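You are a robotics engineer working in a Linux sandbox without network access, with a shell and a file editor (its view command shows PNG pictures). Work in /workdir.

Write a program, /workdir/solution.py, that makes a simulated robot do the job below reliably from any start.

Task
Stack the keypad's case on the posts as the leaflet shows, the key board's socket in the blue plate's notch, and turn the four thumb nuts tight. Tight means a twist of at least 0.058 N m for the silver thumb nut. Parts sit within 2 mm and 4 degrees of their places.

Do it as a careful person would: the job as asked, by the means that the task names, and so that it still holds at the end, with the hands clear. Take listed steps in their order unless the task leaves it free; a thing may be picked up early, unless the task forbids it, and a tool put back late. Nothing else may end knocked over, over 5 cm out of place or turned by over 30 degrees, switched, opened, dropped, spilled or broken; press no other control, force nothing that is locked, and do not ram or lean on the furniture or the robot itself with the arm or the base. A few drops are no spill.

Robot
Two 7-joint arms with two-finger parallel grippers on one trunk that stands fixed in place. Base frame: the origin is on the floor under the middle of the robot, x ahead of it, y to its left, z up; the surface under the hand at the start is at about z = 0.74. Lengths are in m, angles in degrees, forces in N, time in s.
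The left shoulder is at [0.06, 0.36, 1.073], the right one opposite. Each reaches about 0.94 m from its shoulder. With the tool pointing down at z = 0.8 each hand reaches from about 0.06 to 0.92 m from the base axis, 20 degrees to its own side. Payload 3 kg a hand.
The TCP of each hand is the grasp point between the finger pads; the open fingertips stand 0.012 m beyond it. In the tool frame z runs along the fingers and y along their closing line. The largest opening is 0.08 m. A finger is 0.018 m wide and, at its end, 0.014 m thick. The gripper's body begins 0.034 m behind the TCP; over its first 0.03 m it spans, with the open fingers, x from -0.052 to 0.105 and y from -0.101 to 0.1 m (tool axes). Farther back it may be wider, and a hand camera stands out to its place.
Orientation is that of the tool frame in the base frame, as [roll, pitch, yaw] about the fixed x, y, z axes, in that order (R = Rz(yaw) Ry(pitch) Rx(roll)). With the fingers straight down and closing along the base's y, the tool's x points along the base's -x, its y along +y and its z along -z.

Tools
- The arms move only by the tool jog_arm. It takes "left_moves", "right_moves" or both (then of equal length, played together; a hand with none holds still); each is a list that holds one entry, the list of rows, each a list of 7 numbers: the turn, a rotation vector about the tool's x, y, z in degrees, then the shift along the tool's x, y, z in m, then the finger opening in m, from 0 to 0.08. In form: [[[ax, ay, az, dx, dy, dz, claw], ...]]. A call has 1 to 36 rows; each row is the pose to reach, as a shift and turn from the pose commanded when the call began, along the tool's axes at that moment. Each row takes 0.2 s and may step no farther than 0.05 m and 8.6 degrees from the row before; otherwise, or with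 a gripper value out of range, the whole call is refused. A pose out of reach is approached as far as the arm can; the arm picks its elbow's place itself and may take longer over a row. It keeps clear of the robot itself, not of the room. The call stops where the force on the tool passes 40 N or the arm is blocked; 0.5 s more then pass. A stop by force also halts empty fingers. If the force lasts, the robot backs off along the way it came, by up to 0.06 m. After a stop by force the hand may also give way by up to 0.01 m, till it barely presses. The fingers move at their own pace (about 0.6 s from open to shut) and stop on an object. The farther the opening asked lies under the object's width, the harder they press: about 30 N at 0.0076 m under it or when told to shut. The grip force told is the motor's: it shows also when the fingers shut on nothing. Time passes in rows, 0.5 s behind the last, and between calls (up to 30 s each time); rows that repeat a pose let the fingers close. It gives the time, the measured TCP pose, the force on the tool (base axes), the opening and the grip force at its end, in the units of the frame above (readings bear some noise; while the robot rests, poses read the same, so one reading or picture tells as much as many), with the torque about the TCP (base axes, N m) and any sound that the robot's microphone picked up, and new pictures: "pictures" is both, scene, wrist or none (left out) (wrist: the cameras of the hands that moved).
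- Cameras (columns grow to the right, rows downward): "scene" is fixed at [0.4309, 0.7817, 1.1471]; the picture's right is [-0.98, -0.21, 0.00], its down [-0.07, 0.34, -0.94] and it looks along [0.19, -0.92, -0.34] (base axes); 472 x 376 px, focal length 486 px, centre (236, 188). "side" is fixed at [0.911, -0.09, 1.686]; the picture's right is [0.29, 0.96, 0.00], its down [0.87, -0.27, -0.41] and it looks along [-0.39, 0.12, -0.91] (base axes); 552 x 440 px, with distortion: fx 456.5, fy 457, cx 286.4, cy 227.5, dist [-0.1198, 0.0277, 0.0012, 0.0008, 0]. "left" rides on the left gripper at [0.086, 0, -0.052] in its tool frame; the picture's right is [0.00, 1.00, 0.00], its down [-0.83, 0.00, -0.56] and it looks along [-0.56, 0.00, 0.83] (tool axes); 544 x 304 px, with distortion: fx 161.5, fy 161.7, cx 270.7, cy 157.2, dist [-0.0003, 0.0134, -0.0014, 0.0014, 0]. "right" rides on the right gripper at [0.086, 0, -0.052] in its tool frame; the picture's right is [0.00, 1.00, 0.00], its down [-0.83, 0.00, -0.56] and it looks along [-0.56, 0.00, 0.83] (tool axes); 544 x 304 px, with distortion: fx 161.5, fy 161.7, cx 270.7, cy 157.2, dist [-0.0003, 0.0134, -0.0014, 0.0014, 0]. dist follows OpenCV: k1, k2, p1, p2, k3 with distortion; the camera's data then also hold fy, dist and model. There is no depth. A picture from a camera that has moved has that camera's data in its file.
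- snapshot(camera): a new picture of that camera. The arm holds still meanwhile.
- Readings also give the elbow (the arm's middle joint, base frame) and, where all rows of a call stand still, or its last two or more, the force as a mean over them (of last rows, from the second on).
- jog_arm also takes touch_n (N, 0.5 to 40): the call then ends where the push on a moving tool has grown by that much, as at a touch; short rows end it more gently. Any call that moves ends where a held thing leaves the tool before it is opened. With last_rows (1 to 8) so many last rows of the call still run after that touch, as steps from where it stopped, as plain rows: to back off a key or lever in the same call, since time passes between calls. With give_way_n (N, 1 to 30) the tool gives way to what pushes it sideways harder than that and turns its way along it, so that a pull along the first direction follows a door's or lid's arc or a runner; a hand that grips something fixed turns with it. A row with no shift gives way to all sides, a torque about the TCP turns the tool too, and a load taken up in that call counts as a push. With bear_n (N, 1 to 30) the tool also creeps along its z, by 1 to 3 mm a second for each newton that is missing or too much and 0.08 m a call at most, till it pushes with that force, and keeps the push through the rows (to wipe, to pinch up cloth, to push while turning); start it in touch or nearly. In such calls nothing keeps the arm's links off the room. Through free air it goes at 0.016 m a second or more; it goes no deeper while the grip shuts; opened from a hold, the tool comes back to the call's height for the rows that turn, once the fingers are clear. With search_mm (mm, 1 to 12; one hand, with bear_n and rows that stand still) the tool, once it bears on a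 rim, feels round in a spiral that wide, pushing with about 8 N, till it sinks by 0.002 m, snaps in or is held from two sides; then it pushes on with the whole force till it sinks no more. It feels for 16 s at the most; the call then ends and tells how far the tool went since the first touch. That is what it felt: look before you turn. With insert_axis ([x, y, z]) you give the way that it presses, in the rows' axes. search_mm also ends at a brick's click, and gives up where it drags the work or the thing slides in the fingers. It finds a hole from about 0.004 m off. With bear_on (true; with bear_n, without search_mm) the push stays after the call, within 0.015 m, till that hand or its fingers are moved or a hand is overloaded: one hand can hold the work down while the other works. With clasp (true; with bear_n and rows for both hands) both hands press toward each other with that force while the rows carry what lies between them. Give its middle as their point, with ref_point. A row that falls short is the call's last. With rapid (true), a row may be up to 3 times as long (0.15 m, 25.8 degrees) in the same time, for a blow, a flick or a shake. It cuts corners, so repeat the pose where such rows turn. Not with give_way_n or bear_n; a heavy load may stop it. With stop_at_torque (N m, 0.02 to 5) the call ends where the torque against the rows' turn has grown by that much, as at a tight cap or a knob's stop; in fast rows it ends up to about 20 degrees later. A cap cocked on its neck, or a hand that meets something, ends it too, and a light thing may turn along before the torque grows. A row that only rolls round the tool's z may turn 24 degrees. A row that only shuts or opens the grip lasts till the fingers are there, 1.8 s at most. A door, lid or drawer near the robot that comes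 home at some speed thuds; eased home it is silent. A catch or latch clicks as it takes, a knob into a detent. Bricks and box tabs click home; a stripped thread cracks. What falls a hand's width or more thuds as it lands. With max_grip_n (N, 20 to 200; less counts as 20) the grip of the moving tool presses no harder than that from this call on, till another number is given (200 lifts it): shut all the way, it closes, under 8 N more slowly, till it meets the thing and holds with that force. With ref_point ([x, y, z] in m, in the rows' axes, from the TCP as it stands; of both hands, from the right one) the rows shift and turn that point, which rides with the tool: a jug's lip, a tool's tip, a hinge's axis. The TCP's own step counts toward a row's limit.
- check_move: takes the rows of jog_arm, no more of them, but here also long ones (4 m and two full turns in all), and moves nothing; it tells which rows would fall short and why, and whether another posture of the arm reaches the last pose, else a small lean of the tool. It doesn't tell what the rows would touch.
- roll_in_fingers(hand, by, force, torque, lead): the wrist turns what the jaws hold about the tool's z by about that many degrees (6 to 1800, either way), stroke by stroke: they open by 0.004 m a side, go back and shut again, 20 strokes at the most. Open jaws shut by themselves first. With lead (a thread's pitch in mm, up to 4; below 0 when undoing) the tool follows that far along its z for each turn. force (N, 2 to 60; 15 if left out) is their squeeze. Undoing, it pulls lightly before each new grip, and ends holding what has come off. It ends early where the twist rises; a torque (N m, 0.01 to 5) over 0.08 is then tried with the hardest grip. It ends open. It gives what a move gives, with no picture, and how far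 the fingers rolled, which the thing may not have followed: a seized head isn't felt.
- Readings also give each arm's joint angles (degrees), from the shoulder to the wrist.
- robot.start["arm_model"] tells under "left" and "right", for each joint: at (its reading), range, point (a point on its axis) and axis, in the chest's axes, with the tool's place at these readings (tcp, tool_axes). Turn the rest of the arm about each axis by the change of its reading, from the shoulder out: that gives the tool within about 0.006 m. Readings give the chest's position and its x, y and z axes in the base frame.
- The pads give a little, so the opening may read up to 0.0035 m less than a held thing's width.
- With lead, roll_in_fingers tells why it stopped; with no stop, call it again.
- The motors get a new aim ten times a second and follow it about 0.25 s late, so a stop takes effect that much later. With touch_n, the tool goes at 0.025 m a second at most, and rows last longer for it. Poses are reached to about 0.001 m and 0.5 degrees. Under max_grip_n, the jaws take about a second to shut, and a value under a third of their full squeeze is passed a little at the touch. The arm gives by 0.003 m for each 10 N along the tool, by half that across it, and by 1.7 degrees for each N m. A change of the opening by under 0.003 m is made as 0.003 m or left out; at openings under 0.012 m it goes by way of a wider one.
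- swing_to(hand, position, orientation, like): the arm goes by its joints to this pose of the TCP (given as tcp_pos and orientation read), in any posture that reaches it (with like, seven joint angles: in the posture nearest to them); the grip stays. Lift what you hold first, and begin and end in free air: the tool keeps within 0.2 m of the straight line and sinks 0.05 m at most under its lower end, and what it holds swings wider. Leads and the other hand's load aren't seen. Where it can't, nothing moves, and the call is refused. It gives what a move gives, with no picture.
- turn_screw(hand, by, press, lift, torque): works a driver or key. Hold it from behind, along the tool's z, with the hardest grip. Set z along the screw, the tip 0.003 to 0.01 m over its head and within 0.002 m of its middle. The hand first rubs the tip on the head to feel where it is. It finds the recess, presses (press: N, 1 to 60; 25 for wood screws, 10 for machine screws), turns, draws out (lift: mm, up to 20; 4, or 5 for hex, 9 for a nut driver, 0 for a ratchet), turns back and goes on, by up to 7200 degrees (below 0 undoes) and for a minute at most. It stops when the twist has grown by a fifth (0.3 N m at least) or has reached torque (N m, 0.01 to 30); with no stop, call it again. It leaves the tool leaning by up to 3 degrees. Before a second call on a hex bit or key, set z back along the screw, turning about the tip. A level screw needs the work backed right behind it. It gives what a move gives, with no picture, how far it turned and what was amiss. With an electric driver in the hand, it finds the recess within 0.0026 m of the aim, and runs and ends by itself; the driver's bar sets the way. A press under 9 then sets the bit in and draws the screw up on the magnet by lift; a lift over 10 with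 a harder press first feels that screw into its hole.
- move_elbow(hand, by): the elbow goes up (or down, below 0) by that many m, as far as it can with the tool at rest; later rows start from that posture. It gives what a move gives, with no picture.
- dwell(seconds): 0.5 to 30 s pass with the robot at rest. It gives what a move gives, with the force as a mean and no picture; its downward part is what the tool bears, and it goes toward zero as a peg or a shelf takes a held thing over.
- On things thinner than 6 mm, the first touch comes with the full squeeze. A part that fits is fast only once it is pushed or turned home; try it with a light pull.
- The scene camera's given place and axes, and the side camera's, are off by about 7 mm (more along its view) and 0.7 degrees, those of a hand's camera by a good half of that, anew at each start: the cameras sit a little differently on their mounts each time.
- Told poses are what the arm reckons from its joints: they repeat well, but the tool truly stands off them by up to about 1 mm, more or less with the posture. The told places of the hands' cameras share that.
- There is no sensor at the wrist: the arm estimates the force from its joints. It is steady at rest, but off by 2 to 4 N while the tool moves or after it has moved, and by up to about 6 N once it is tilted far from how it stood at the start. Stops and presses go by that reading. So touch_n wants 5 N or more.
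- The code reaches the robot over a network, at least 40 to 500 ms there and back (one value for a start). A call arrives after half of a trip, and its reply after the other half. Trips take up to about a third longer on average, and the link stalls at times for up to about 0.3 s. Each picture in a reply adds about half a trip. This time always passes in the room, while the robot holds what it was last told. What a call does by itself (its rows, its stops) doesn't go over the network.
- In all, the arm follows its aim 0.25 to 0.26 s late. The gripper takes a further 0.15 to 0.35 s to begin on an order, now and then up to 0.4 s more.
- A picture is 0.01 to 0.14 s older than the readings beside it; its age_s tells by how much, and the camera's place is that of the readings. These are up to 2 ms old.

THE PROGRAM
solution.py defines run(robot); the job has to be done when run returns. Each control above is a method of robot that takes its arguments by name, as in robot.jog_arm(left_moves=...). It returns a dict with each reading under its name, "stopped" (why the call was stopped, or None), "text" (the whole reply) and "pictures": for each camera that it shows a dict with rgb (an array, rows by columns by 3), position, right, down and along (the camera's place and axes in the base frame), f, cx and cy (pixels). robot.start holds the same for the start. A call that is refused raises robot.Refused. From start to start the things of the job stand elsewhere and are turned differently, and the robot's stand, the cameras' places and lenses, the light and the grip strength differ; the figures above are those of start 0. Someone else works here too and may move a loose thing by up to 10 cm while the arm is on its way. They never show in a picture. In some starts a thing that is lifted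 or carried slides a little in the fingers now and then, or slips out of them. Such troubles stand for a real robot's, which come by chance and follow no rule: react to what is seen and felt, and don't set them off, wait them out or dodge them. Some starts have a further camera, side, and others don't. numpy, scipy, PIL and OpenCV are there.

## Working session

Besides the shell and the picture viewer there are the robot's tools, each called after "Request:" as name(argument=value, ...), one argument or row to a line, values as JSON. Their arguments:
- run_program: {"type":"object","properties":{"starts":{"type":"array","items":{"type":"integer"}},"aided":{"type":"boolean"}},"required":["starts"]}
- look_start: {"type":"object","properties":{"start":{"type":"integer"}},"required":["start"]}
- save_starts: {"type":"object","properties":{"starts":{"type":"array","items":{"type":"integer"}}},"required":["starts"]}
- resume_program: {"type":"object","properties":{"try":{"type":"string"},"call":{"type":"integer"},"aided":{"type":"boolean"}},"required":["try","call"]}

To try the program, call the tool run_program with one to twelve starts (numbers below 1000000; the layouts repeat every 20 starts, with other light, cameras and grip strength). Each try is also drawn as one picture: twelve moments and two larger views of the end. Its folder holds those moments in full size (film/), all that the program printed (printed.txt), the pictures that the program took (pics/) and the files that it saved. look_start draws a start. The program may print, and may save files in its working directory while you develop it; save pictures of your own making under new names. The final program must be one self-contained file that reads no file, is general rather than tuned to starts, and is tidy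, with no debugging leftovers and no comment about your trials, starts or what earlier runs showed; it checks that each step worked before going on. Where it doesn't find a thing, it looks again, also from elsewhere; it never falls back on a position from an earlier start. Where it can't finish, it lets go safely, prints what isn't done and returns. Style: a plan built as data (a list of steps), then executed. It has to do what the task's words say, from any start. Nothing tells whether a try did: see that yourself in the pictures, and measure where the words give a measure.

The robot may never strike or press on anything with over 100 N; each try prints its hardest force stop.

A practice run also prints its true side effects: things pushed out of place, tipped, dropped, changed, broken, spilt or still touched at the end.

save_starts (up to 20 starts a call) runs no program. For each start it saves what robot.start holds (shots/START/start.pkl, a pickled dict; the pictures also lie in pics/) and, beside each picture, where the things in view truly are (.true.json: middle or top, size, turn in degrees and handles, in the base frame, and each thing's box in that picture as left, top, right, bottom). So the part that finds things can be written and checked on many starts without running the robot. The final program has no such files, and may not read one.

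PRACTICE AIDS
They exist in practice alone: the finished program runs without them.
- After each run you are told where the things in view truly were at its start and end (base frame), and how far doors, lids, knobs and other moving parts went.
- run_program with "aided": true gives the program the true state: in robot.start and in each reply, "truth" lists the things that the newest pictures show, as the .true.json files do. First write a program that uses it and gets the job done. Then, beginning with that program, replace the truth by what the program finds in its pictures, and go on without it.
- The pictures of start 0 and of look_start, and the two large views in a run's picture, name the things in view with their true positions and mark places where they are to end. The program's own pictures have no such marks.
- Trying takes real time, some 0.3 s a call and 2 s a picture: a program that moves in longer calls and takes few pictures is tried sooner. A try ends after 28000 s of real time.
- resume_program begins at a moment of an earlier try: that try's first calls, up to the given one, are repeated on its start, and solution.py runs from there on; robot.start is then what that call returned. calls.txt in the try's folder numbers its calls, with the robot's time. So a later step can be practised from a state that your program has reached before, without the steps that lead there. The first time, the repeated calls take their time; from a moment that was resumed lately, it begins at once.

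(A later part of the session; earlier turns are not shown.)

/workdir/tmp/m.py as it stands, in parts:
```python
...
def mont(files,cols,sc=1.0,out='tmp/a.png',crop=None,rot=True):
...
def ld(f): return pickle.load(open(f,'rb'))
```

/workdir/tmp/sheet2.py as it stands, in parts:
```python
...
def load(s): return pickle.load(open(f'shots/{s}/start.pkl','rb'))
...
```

```bash
cd /workdir; ls; ls src tmp runs | head -150; cat src/a_base.py; cat tmp/hand0.py; cat tmp/m.py
```

```text
pics
runs
shots
solution.py
src
start0
tmp
runs:
002_start7
003_start1
003_start12
003_start3
004_start1
004_start5
005_start7
006_start13
006_start6
007_start13
008_start13
009_start13
010_start21
010_start23
010_start24
010_start25
010_start28
010_start29
010_start30
010_start32
010_start34
010_start37
010_start38
010_start39

src:
a_base.py

tmp:
a.png
b.png
hand0.py
lib0.py
lib1.py
m.py
sheet.py
sheet2.py
truths.py
import cv2
import numpy as np
from scipy.optimize import least_squares, linear_sum_assignment, minimize
from scipy.spatial.transform import Rotation

MM = 0.001
UP = np.array([0.0, 0.0, 1.0])


class Trouble(Exception):
    """A step did not work; the message says what was seen or felt."""


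# ---------------------------------------------------------------- poses (4 x 4 matrices)

def pose(position=(0, 0, 0), rotation=np.eye(3)):
    matrix = np.eye(4)
    matrix[:3, :3], matrix[:3, 3] = rotation, position
    return matrix


def shift(x=0.0, y=0.0, z=0.0):
    return pose((x, y, z))


def turn(axis, degrees):
    return pose(rotation=Rotation.from_euler(axis, degrees, degrees=True).as_matrix())


def twist(six):
    """A shift in m followed by a rotation vector in radians, as a pose."""
    return pose(six[:3], cv2.Rodrigues(np.asarray(six[3:6], float))[0])


def inverse(matrix):
    back = matrix[:3, :3].T
    return pose(-back @ matrix[:3, 3], back)


def apply(matrix, points):
    return np.asarray(points) @ matrix[:3, :3].T + matrix[:3, 3]


def moved(matrix, position):
    return pose(position, matrix[:3, :3])


def raised(matrix, height):
    return shift(z=height) @ matrix


def unit(vectors):
    return vectors / (np.linalg.norm(vectors, axis=-1, keepdims=True) + 1e-12)


def wrap(degrees):
    return (degrees + 180) % 360 - 180


def heading(vector):
    return np.degrees(np.arctan2(vector[1], vector[0]))


def angle(a, b):
    return np.degrees(np.arccos(np.clip(unit(a) @ unit(b), -1, 1)))


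def rotation_vector(matrix):
    return Rotation.from_matrix(matrix[:3, :3]).as_rotvec(degrees=True)


def gap(a, b):
    """Distance in m and angle in degrees between two poses."""
    return np.linalg.norm(a[:3, 3] - b[:3, 3]), np.linalg.norm(rotation_vector(inverse(a) @ b))


DOWN = turn("y", 180)


def tool_pose(position, yaw=0.0, pitch=0.0):
    """Fingers down; at yaw 0 the camera looks along +x, and a positive pitch raises the camera."""
    return pose(position) @ turn("z", yaw) @ turn("y", pitch) @ DOWN


def yaw_and_lean(tool):
    """Splits a tool pose into its turn about the vertical and the lean that is left."""
    quaternion = Rotation.from_matrix((tool @ DOWN)[:3, :3]).as_quat()
    yaw = np.degrees(2 * np.arctan2(quaternion[2], quaternion[3]))
    return yaw, rotation_vector(tool @ DOWN @ turn("z", -yaw))

import pickle
class Hand:
    def __init__(self, robot, name):
        self.robot, self.name = robot, name
        self.side = 1 if name == "left" else -1
        start = robot.start
        self.shoulder = np.array(start["chest position"]) + np.array(start["arm_model"][name]["point"][1]) @ np.array(start["chest axes"])
        self.read(start)
        self.aim, self.claw = self.tool, 0.08

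    def read(self, reply):
        self.reply = reply
        rotation = Rotation.from_euler("xyz", reply[self.name + "_orientation"], degrees=True).as_matrix()
        self.tool = pose(reply[self.name + "_tcp_pos"], rotation)
        self.width = reply[self.name + "_width"]
        self.wrist = reply[self.name + "_joint angles"][6]

    def rows(self, poses):
        steps = [inverse(self.aim) @ p for p in poses]
        return [[*map(float, rotation_vector(s)), *map(float, s[:3, 3]), float(self.claw)] for s in steps]

    def play(self, poses, **options):
        self.read(self.robot.jog_arm(**{self.name + "_moves": [self.rows(poses)]}, **options))
        stopped = self.reply["stopped"]
        if stopped or gap(poses[-1], self.tool)[0] > 3 * MM:
            self.aim = self.tool
        else:
            error = inverse(poses[-1]) @ self.tool
            self.aim = poses[-1] @ twist(0.2 * np.r_[error[:3, 3], np.radians(rotation_vector(error))])
        return stopped

    def line(self, goal, step):
        (yaw0, lean0), (yaw1, lean1) = yaw_and_lean(self.aim), yaw_and_lean(goal)
        a, b = self.aim[:3, 3], goal[:3, 3]
        now = heading(a - self.shoulder) + self.side * self.wrist
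        middle = heading(b - self.shoulder) - self.side * 45
        yaw0, yaw1 = now + wrap(yaw0 - now), middle + wrap(yaw1 - middle)
        count = int(max(np.linalg.norm(b - a) / step, (abs(yaw1 - yaw0) + np.linalg.norm(lean1 - lean0)) / 8)) + 1
        return [twist(np.r_[a + t * (b - a), np.radians(lean0 + t * (lean1 - lean0))]) @ turn("z", yaw0 + t * (yaw1 - yaw0)) @ DOWN
                for t in np.arange(1, count + 1) / count]

    def go(self, goal, claw=None, step=0.04, hold=0, **options):
        if claw is not None: self.claw = claw
        poses = self.line(goal, step); poses += poses[-1:] * hold
        for i in range(0, len(poses), 21):
            stopped = self.play(poses[i:i + 21], **options)
            if stopped: return stopped
    def snap(self,name):
        o=self.robot.snapshot(camera=self.name)
        pickle.dump(dict(pic=o['pictures'][self.name],tool=self.tool,truth=o.get('truth'),w=self.width,hand=self.name),open(name+'.pkl','wb'))
        return o
def extra(o):
    return ' | '.join(l for l in o['text'].split('\n') if not l.startswith(('left_','right_','chest','clock')) and 'joints allow' not in l)
import pickle,cv2,numpy as np,sys,glob
def mont(files,cols,sc=1.0,out='tmp/a.png',crop=None,rot=True):
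    ims=[]
    for f in files:
        if f.endswith('.pkl'): im=pickle.load(open(f,'rb'))['pic']['rgb'][...,::-1]
        else: im=cv2.imread(f)
        if crop: im=im[crop[1]:crop[3],crop[0]:crop[2]]
        if rot: im=im[::-1,::-1]
        ims.append(cv2.resize(np.ascontiguousarray(im),None,fx=sc,fy=sc,interpolation=cv2.INTER_CUBIC))
    while len(ims)%cols: ims.append(np.zeros_like(ims[0]))
    cv2.imwrite(out,np.vstack([np.hstack(ims[i:i+cols]) for i in range(0,len(ims),cols)]))
def proj(pic,P):
    P=np.asarray(P,float); d=P-pic['position']
    x=d@pic['right']; y=d@pic['down']; z=d@pic['along']
    x=x/z; y=y/z
    if pic.get('dist') is not None:
        k1,k2,p1,p2,k3=pic['dist']; r2=x*x+y*y; g=1+k1*r2+k2*r2*r2+k3*r2**3
        x,y=x*g+2*p1*x*y+p2*(r2+2*x*x), y*g+p1*(r2+2*y*y)+2*p2*x*y
    u=np.stack([pic['f']*x+pic['cx'],pic.get('fy',pic['f'])*y+pic['cy']],-1)
    u[z<=0]=-1e4
    return u
def ortho(pic,c,z,hx=0.04,hy=0.07,res=0.0002):
    xs=c[0]+hx-np.arange(int(2*hx/res))*res; ys=c[1]+hy-np.arange(int(2*hy/res))*res
    X,Y=np.meshgrid(xs,ys,indexing='ij'); u=proj(pic,np.stack([X,Y,np.full_like(X,z)],-1)).astype(np.float32)
    return cv2.remap(pic['rgb'][...,::-1],u[...,0],u[...,1],cv2.INTER_CUBIC)
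def ld(f): return pickle.load(open(f,'rb'))
```

```bash
cd /workdir; cat solution.py | tail -90; cut -c1-600 runs/010_start21/printed.txt | head -40
```

```text
        self.shoulder = np.array(start["chest position"]) + np.array(start["arm_model"][name]["point"][1]) @ np.array(start["chest axes"])
        self.read(start)
        self.aim, self.claw = self.tool, 0.08

    def read(self, reply):
        self.reply = reply
        rotation = Rotation.from_euler("xyz", reply[self.name + "_orientation"], degrees=True).as_matrix()
        self.tool = pose(reply[self.name + "_tcp_pos"], rotation)
        self.width = reply[self.name + "_width"]
        self.wrist = reply[self.name + "_joint angles"][6]

    def rows(self, poses):
        steps = [inverse(self.aim) @ p for p in poses]
        return [[*map(float, rotation_vector(s)), *map(float, s[:3, 3]), float(self.claw)] for s in steps]

    def play(self, poses, **options):
        self.read(self.robot.jog_arm(**{self.name + "_moves": [self.rows(poses)]}, **options))
        stopped = self.reply["stopped"]
        if stopped or gap(poses[-1], self.tool)[0] > 3 * MM:
            self.aim = self.tool
        else:
            error = inverse(poses[-1]) @ self.tool
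            self.aim = poses[-1] @ twist(0.2 * np.r_[error[:3, 3], np.radians(rotation_vector(error))])
        return stopped

    def line(self, goal, step):
        (yaw0, lean0), (yaw1, lean1) = yaw_and_lean(self.aim), yaw_and_lean(goal)
        a, b = self.aim[:3, 3], goal[:3, 3]
        now = heading(a - self.shoulder) + self.side * self.wrist
        middle = heading(b - self.shoulder) - self.side * 45
        yaw0, yaw1 = now + wrap(yaw0 - now), middle + wrap(yaw1 - middle)
        count = int(max(np.linalg.norm(b - a) / step, (abs(yaw1 - yaw0) + np.linalg.norm(lean1 - lean0)) / 8)) + 1
        return [twist(np.r_[a + t * (b - a), np.radians(lean0 + t * (lean1 - lean0))]) @ turn("z", yaw0 + t * (yaw1 - yaw0)) @ DOWN
                for t in np.arange(1, count + 1) / count]

    def go(self, goal, claw=None, step=0.04, hold=0, **options):
        if claw is not None: self.claw = claw
        poses = self.line(goal, step); poses += poses[-1:] * hold
        for i in range(0, len(poses), 21):
            stopped = self.play(poses[i:i + 21], **options)
            if stopped: return stopped
    def snap(self,name):
        o=self.robot.snapshot(camera=self.name)
        pickle.dump(dict(pic=o['pictures'][self.name],tool=self.tool,truth=o.get('truth'),w=self.width,hand=self.name),open(name+'.pkl','wb'))
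        return o
def extra(o):
    return ' | '.join(l for l in o['text'].split('\n') if not l.startswith(('left_','right_','chest','clock')) and 'joints allow' not in l)
def run(robot):
    H=[Hand(robot,'left'),Hand(robot,'right')]
    T=list(robot.start['truth'])
    for h in H:
        h.go(tool_pose([0.5,0.19*h.side,1.02]))
    for h in H:
        T+=h.snap('far_'+h.name)['truth']
    things={}
    for t in T: things[(t['name'],tuple(t['centre']))]=t
    pickle.dump(list(things.values()),open('truth.pkl','wb'))
    def get(n): return [t for k,t in things.items() if k[0]==n]
    b=np.array(get('black kit board')[0]['centre'])*[1,1,0]
    park=lambda h: tool_pose([0.42,0.48*h.side,1.0],-90*h.side)
    H[1].go(park(H[1]))
    for h in H:
        s=h.side
        c=b+[-0.06,0.231*s,0.83]
        for i,(d,yaw,pitch) in enumerate([((0,0,0.0),60,0),((0,0,0),-15,0),((0,0,0),-90,0),((0,0,0),-170,0),((-0.02,-0.05,0.05),-90,20)]):
            if i==0: h.go(tool_pose(c+[0,0,0.1],yaw*s))
            st=h.go(tool_pose(c+np.array(d)*[1,s,1],yaw*s,pitch)); h.snap(f'cal_{h.name}{i}')
        for i,(x,y) in enumerate([(-0.11,0.09),(0.0,0.09)]):
            h.go(tool_pose(b+[x,y*s,0.90],0,15)); h.snap(f'mid_{h.name}{i}')
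        h.go(tool_pose(b+[0,0.02*s,0.83],-90*s)); h.snap(f'stack_{h.name}')
        print(h.name,'stack',np.round(h.tool[:3,3]-b,4),h.reply[h.name+'_joint angles'])
        h.go(tool_pose(b+[0,0.02*s,0.775],-90*s),claw=0.0)
        h.go(tool_pose(b+[0,0.02*s,0.76],-90*s),step=0.003,touch_n=7); print('touch',h.tool[2,3]-0.012)
        pickle.dump(h.tool,open(f'touch_{h.name}.pkl','wb'))
        h.go(tool_pose(b+[0,0.02*s,0.83],-90*s)); h.claw=0.08
        if s==1:
            k=np.array(get('white key board')[0]['centre'])
            for i,yaw in enumerate((0,-70)):
                h.go(tool_pose([min(k[0],b[0]+0.06)-0.01,k[1]+0.02*i,0.85],yaw,-5)); h.snap(f'key{i}')
            h.go(tool_pose(b+[-0.084,0.104,0.82],-90)); h.snap('foam')
        for j,t in enumerate(get('silver thumb nut')):
            n=np.array(t['centre'])
            if (n[1]>0)==(s==1):
                for i,yaw in enumerate((0,-90*s)):
                    h.go(moved(tool_pose([0,0,0],yaw),[0,0,0.81]+n*[1,1,0]+turn('z',yaw)[:3,:3]@[0.03 if n[0]-b[0]<0.03 else -0.02,0,0])); h.snap(f'nut{j}_{i}')
        if s==1:
            rows=h.rows([tool_pose([0.7,0,0.85],-90),tool_pose([0.718,-0.1,0.77],-90),tool_pose([0.82,0,0.77],-90),tool_pose([0.6,0,0.77],-90,50)])
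            o=robot.check_move(left_moves=[rows]); print({k:v for k,v in o.items()})
            o=robot.check_move(left_moves=[rows[:1]]); print({k:v for k,v in o.items()})
        h.go(raised(h.aim,0.08)); h.go(park(h))
left stack [-4.000e-04  1.950e-02  8.302e-01] [-4.4, 39.6, 39.8, 111.4, -36.7, 42.6, -32.8]
touch 0.7565999999999999
{'stopped': None, 'text': 'left hand would fall short: row 3, 4 (row 3: the arm is stretched; short by 0.144 m and 0.0 degrees; another posture of the arm reaches the last pose)', 'left hand would fall short': 'row 3, 4 (row 3: the arm is stretched; short by 0.144 m and 0.0 degrees; another posture of the arm reaches the last pose)', 'truth': [{'name': 'purple case plate', 'centre': [0.568, 0.231, 0.758], 'size': [0.112, 0.054, 0.003], 'yaw': -90.0, 'tilt': 0, 'foot_top_z': [0.757, 0.76]}, {'name': 'blue case plate', 'centre': [0.652, -0.231, 0.758], 'size': [0.112, 0.054, 0.003], 'yaw': -90.0
{'stopped': None, 'text': 'every row is in reach', 'every row is in reach': '', 'truth': [{'name': 'purple case plate', 'centre': [0.568, 0.231, 0.758], 'size': [0.112, 0.054, 0.003], 'yaw': -90.0, 'tilt': 0, 'foot_top_z': [0.757, 0.76]}, {'name': 'blue case plate', 'centre': [0.652, -0.231, 0.758], 'size': [0.112, 0.054, 0.003], 'yaw': -90.0, 'tilt': 0, 'foot_top_z': [0.757, 0.76]}, {'name': 'white key board', 'centre': [0.661, 0.1, 0.768], 'size': [0.112, 0.054, 0.026], 'yaw': 78.0, 'tilt': 0, 'foot_top_z': [0.754, 0.781]}, {'name': 'teal case plate', 'centre': [0.484, -0.231, 0.758], 'size'
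right stack [ 2.000e-04 -1.930e-02  8.298e-01] [-4.1, 39.5, 39.4, 111.4, -36.9, 42.3, -32.7]
touch 0.7567
```

```bash
cd /workdir; grep -h -E "^(touch|left stack|right stack)" runs/010_start*/printed.txt | cut -c1-140; cat > tmp/v1.py <<'E'
import sys; sys.path.insert(0,'tmp')
from m import *
d='runs/010_start21/'
mont([d+n+'.pkl' for n in ['far_left','far_right','cal_left0','cal_left2','cal_left4','mid_left0','mid_left1','stack_left']],2,1.6)
E
python3 tmp/v1.py; python3 -c "
import pickle
s=pickle.load(open('shots/1/start.pkl','rb'))
print(s.keys()); print(s['arm_model']['left']); print({k:(v if k!='rgb' else v.shape) for k,v in s['pictures']['left'].items()})"
```

```text
left stack [-4.000e-04  1.950e-02  8.302e-01] [-4.4, 39.6, 39.8, 111.4, -36.7, 42.6, -32.8]
touch 0.7565999999999999
right stack [ 2.000e-04 -1.930e-02  8.298e-01] [-4.1, 39.5, 39.4, 111.4, -36.9, 42.3, -32.7]
touch 0.7567
left stack [7.00e-04 2.03e-02 8.30e-01] [-5.9, 49.7, 32.0, 88.4, -31.0, 51.0, -53.2]
touch 0.757
right stack [ 5.000e-04 -2.020e-02  8.307e-01] [26.4, 66.4, 14.8, 49.9, -15.0, 65.1, -51.2]
touch 0.757
left stack [4.000e-04 1.980e-02 8.302e-01] [23.0, 67.6, 22.0, 49.5, -22.4, 66.0, -48.7]
touch 0.7567
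right stack [-8.000e-04 -1.940e-02  8.296e-01] [-0.6, 47.2, 25.1, 89.6, -24.5, 48.5, -56.5]
touch 0.7565999999999999
left stack [5.000e-04 2.060e-02 8.307e-01] [11.1, 61.8, 31.7, 65.1, -32.1, 61.0, -46.0]
touch 0.7569
right stack [ 2.000e-04 -2.010e-02  8.296e-01] [6.7, 49.8, 21.9, 83.4, -21.3, 51.0, -55.0]
touch 0.7574
left stack [-4.000e-04  2.020e-02  8.302e-01] [-0.1, 50.6, 36.0, 89.6, -35.1, 51.5, -41.7]
touch 0.7571
right stack [ 3.000e-04 -2.000e-02  8.305e-01] [6.2, 47.5, 27.8, 90.1, -27.0, 49.2, -46.0]
touch 0.7562
left stack [-2.00e-04  1.99e-02  8.30e-01] [-4.9, 39.8, 40.3, 111.5, -37.6, 42.6, -32.2]
touch 0.7565999999999999
right stack [-1.000e-04 -1.960e-02  8.305e-01] [-3.8, 39.2, 39.2, 111.6, -36.8, 42.3, -32.7]
touch 0.757
left stack [8.000e-04 1.960e-02 8.299e-01] [5.7, 56.6, 30.8, 74.7, -30.5, 57.0, -48.4]
touch 0.756
right stack [ 2.000e-04 -1.990e-02  8.297e-01] [11.9, 54.0, 21.5, 75.3, -21.0, 54.9, -52.7]
touch 0.7565999999999999
left stack [-3.000e-04  1.980e-02  8.305e-01] [1.3, 38.3, 40.2, 113.8, -37.3, 41.3, -25.4]
touch 0.7565999999999999
right stack [-3.000e-04 -1.970e-02  8.301e-01] [-17.7, 34.2, 48.2, 126.1, -42.9, 37.7, -28.9]
touch 0.7568
left stack [-2.000e-04  1.920e-02  8.304e-01] [1.6, 38.1, 39.8, 113.9, -36.8, 41.0, -26.0]
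touch 0.7568
right stack [ 6.000e-04 -1.990e-02  8.296e-01] [-16.6, 33.7, 47.1, 125.9, -42.2, 37.7, -29.2]
touch 0.7567
left stack [-4.000e-04  2.040e-02  8.296e-01] [13.6, 59.2, 33.4, 71.4, -33.5, 58.9, -39.1]
touch 0.7567
right stack [ 0.     -0.0197  0.8306] [-4.2, 41.0, 28.3, 102.0, -26.5, 43.7, -52.3]
touch 0.7574
left stack [1.000e-04 1.980e-02 8.305e-01] [2.5, 49.3, 32.7, 89.6, -32.0, 50.8, -43.3]
touch 0.7574
right stack [ 3.000e-04 -2.020e-02  8.303e-01] [5.3, 47.8, 29.0, 90.1, -28.5, 49.4, -45.0]
touch 0.7565999999999999
left stack [4.000e-04 1.950e-02 8.304e-01] [-2.5, 44.8, 37.9, 101.3, -36.7, 46.8, -36.8]
touch 0.7568
right stack [-5.000e-04 -1.950e-02  8.298e-01] [3.3, 41.9, 31.0, 101.9, -29.5, 44.6, -40.8]
touch 0.7535999999999999
dict_keys(['stopped', 'text', 'clock', 'left_tcp_pos', 'left_orientation', 'left_contact_force', 'left_torque', 'left_width', 'left_finger_force', 'left_joint angles', 'left_elbow', 'right_tcp_pos', 'right_orientation', 'right_contact_force', 'right_torque', 'right_width', 'right_finger_force', 'right_joint angles', 'right_elbow', 'chest position', 'chest axes', 'pictures', 'arm_model'])
{'at': [5.8, 2.73, 4.43, 127.56, -0.31, 49.77, 10.44], 'range': [[-164.0, 164.0], [-99.0, 99.0], [-164.0, 164.0], [6.0, 174.0], [-164.0, 164.0], [-33.0, 179.0], [-209.0, 119.0]], 'point': [[0.06, 0.36, 0.0], [0.06, 0.36, 0.0], [0.075, 0.3585, 0.3156], [0.1561, 0.3438, 0.3117], [0.4967, 0.2817, 0.1264], [0.4967, 0.2817, 0.1264], [0.5832, 0.2659, 0.0193]], 'axis': [[0.0, 0.0, -1.0], [0.101, 0.9949, 0.0], [-0.0473, 0.0048, -0.9989], [0.1774, 0.9841, -0.0037], [-0.7503, 0.1377, 0.6465], [0.1809, 0.9835, 0.0004], [0.0008, -0.0006, 1.0]], 'slides': [False, False, False, False, False, False, False], 'tcp': [0.5831, 0.2659, -0.0807], 'tool_axes': [[-1.0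, -0.0004, 0.0008], [-0.0004, 1.0, 0.0006], [-0.0008, 0.0006, -1.0]]}
{'position': array([0.4958, 0.2661, 1.044 ]), 'right': array([-4.e-04,  1.e+00,  3.e-04]), 'down': array([8.281e-01, 3.000e-04, 5.607e-01]), 'along': array([ 5.606e-01,  4.000e-04, -8.281e-01]), 'f': 161.5, 'cx': 270.7, 'cy': 157.2, 'fy': 161.7, 'dist': array([-0.0003,  0.0134, -0.0014,  0.0014,  0.    ]), 'model': 'radial', 'age_s': 0.133, 'rgb': (304, 544, 3)}
```

View /workdir/tmp/a.png

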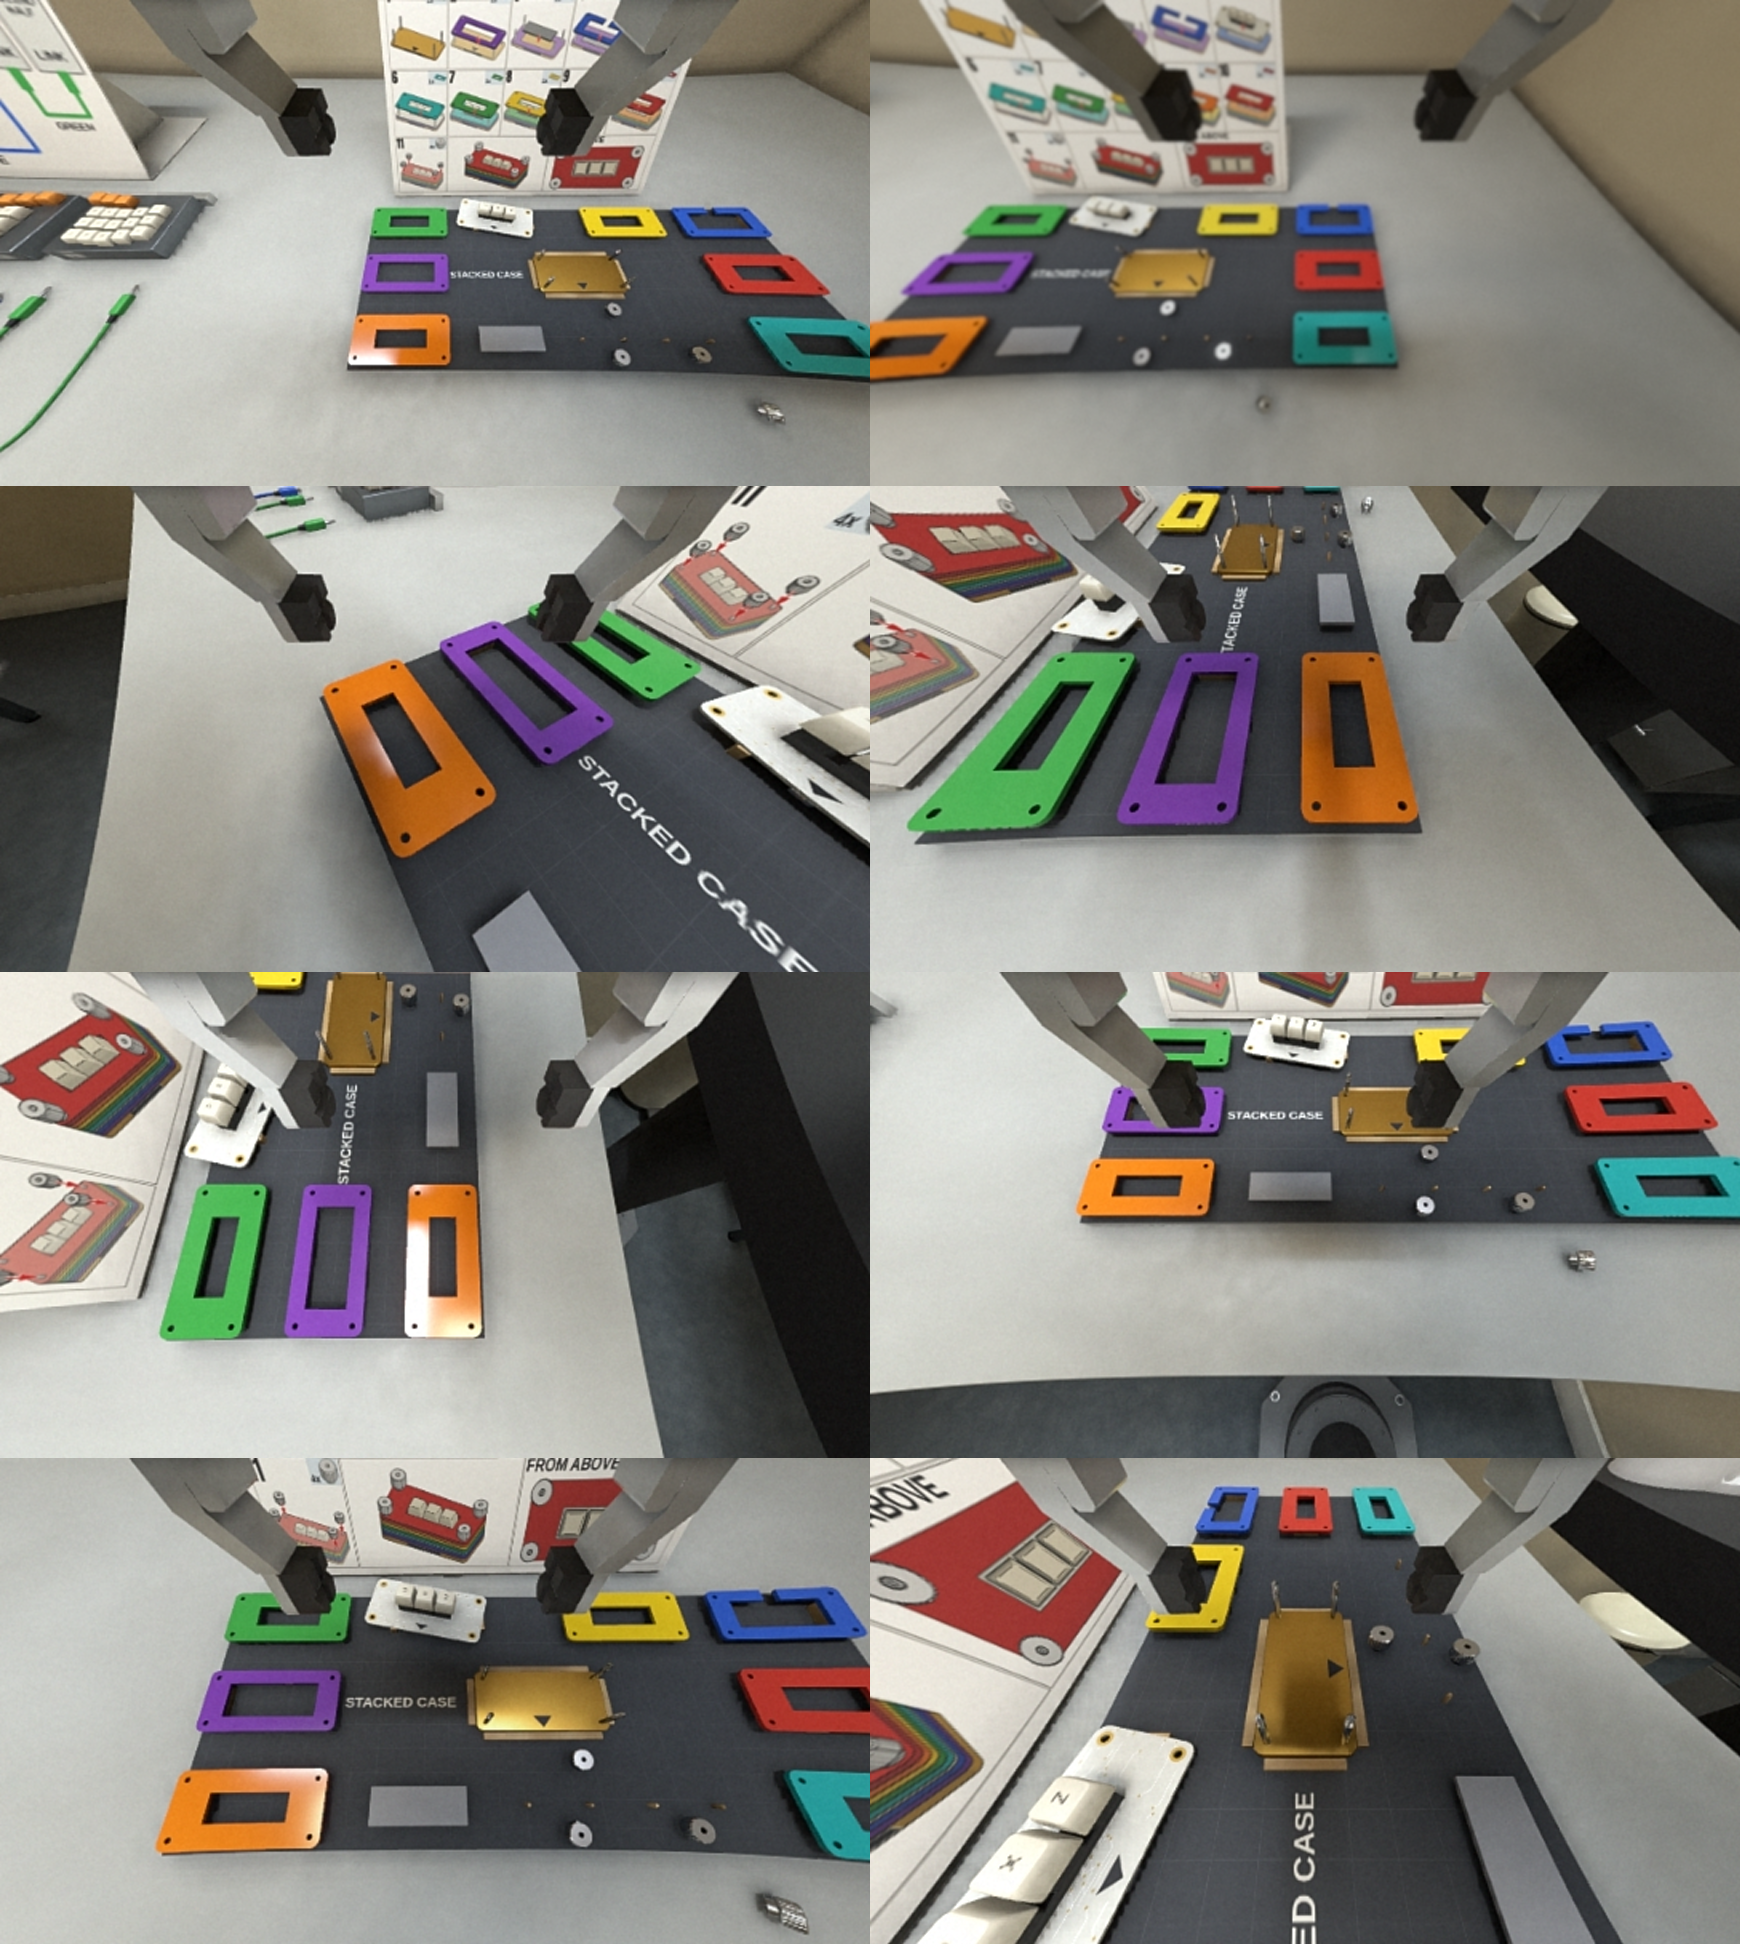

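```bash
cd /workdir; cat > tmp/v1.py <<'E'
import sys; sys.path.insert(0,'tmp')
from m import *
d='runs/010_start39/'
mont([d+'stack_left.pkl',d+'stack_right.pkl','runs/007_start13/n0_pre.pkl','runs/007_start13/n0_held.pkl','runs/007_start13/n0_over.pkl','runs/007_start13/n3_end.pkl'],2,1.6)
for n in ['far_left','stack_left','stack_right']:
    print([(t['name'],t['centre']) for t in ld(d+n+'.pkl')['truth'] if 'brass' in t['name']])
E
python3 tmp/v1.py; ls runs/007_start13 runs/007_start13/film | head -60; tail -5 runs/010_start39/calls.txt; grep -n touch runs/010_start39/calls.txt | cut -c1-300
```

```text
[('brass bottom plate', [0.618, 0.0, 0.767])]
[('brass bottom plate', [0.618, 0.0, 0.767])]
[('brass bottom plate', [0.618, 0.0, 0.767])]
runs/007_start13:
calls.txt
film
film.png
n0_end.pkl
n0_held.pkl
n0_on.pkl
n0_over.pkl
n0_pre.pkl
n1_end.pkl
n1_held.pkl
n1_on.pkl
n1_over.pkl
n1_pre.pkl
n1_rel.pkl
n2_end.pkl
n2_held.pkl
n2_on.pkl
n2_over.pkl
n2_pre.pkl
n3_end.pkl
n3_held.pkl
n3_on.pkl
n3_over.pkl
n3_pre.pkl
pics
printed.txt
solution.py

runs/007_start13/film:
00_0s.png
01_19s.png
02_37s.png
03_64s.png
04_81s.png
05_99s.png
06_119s.png
07_144s.png
08_173s.png
09_338s.png
10_545s.png
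11_645s.png
69 105.2 s snapshot
70 108.4 s jog_arm
71 108.6 s snapshot
72 109.8 s jog_arm
73 113.0 s jog_arm
```

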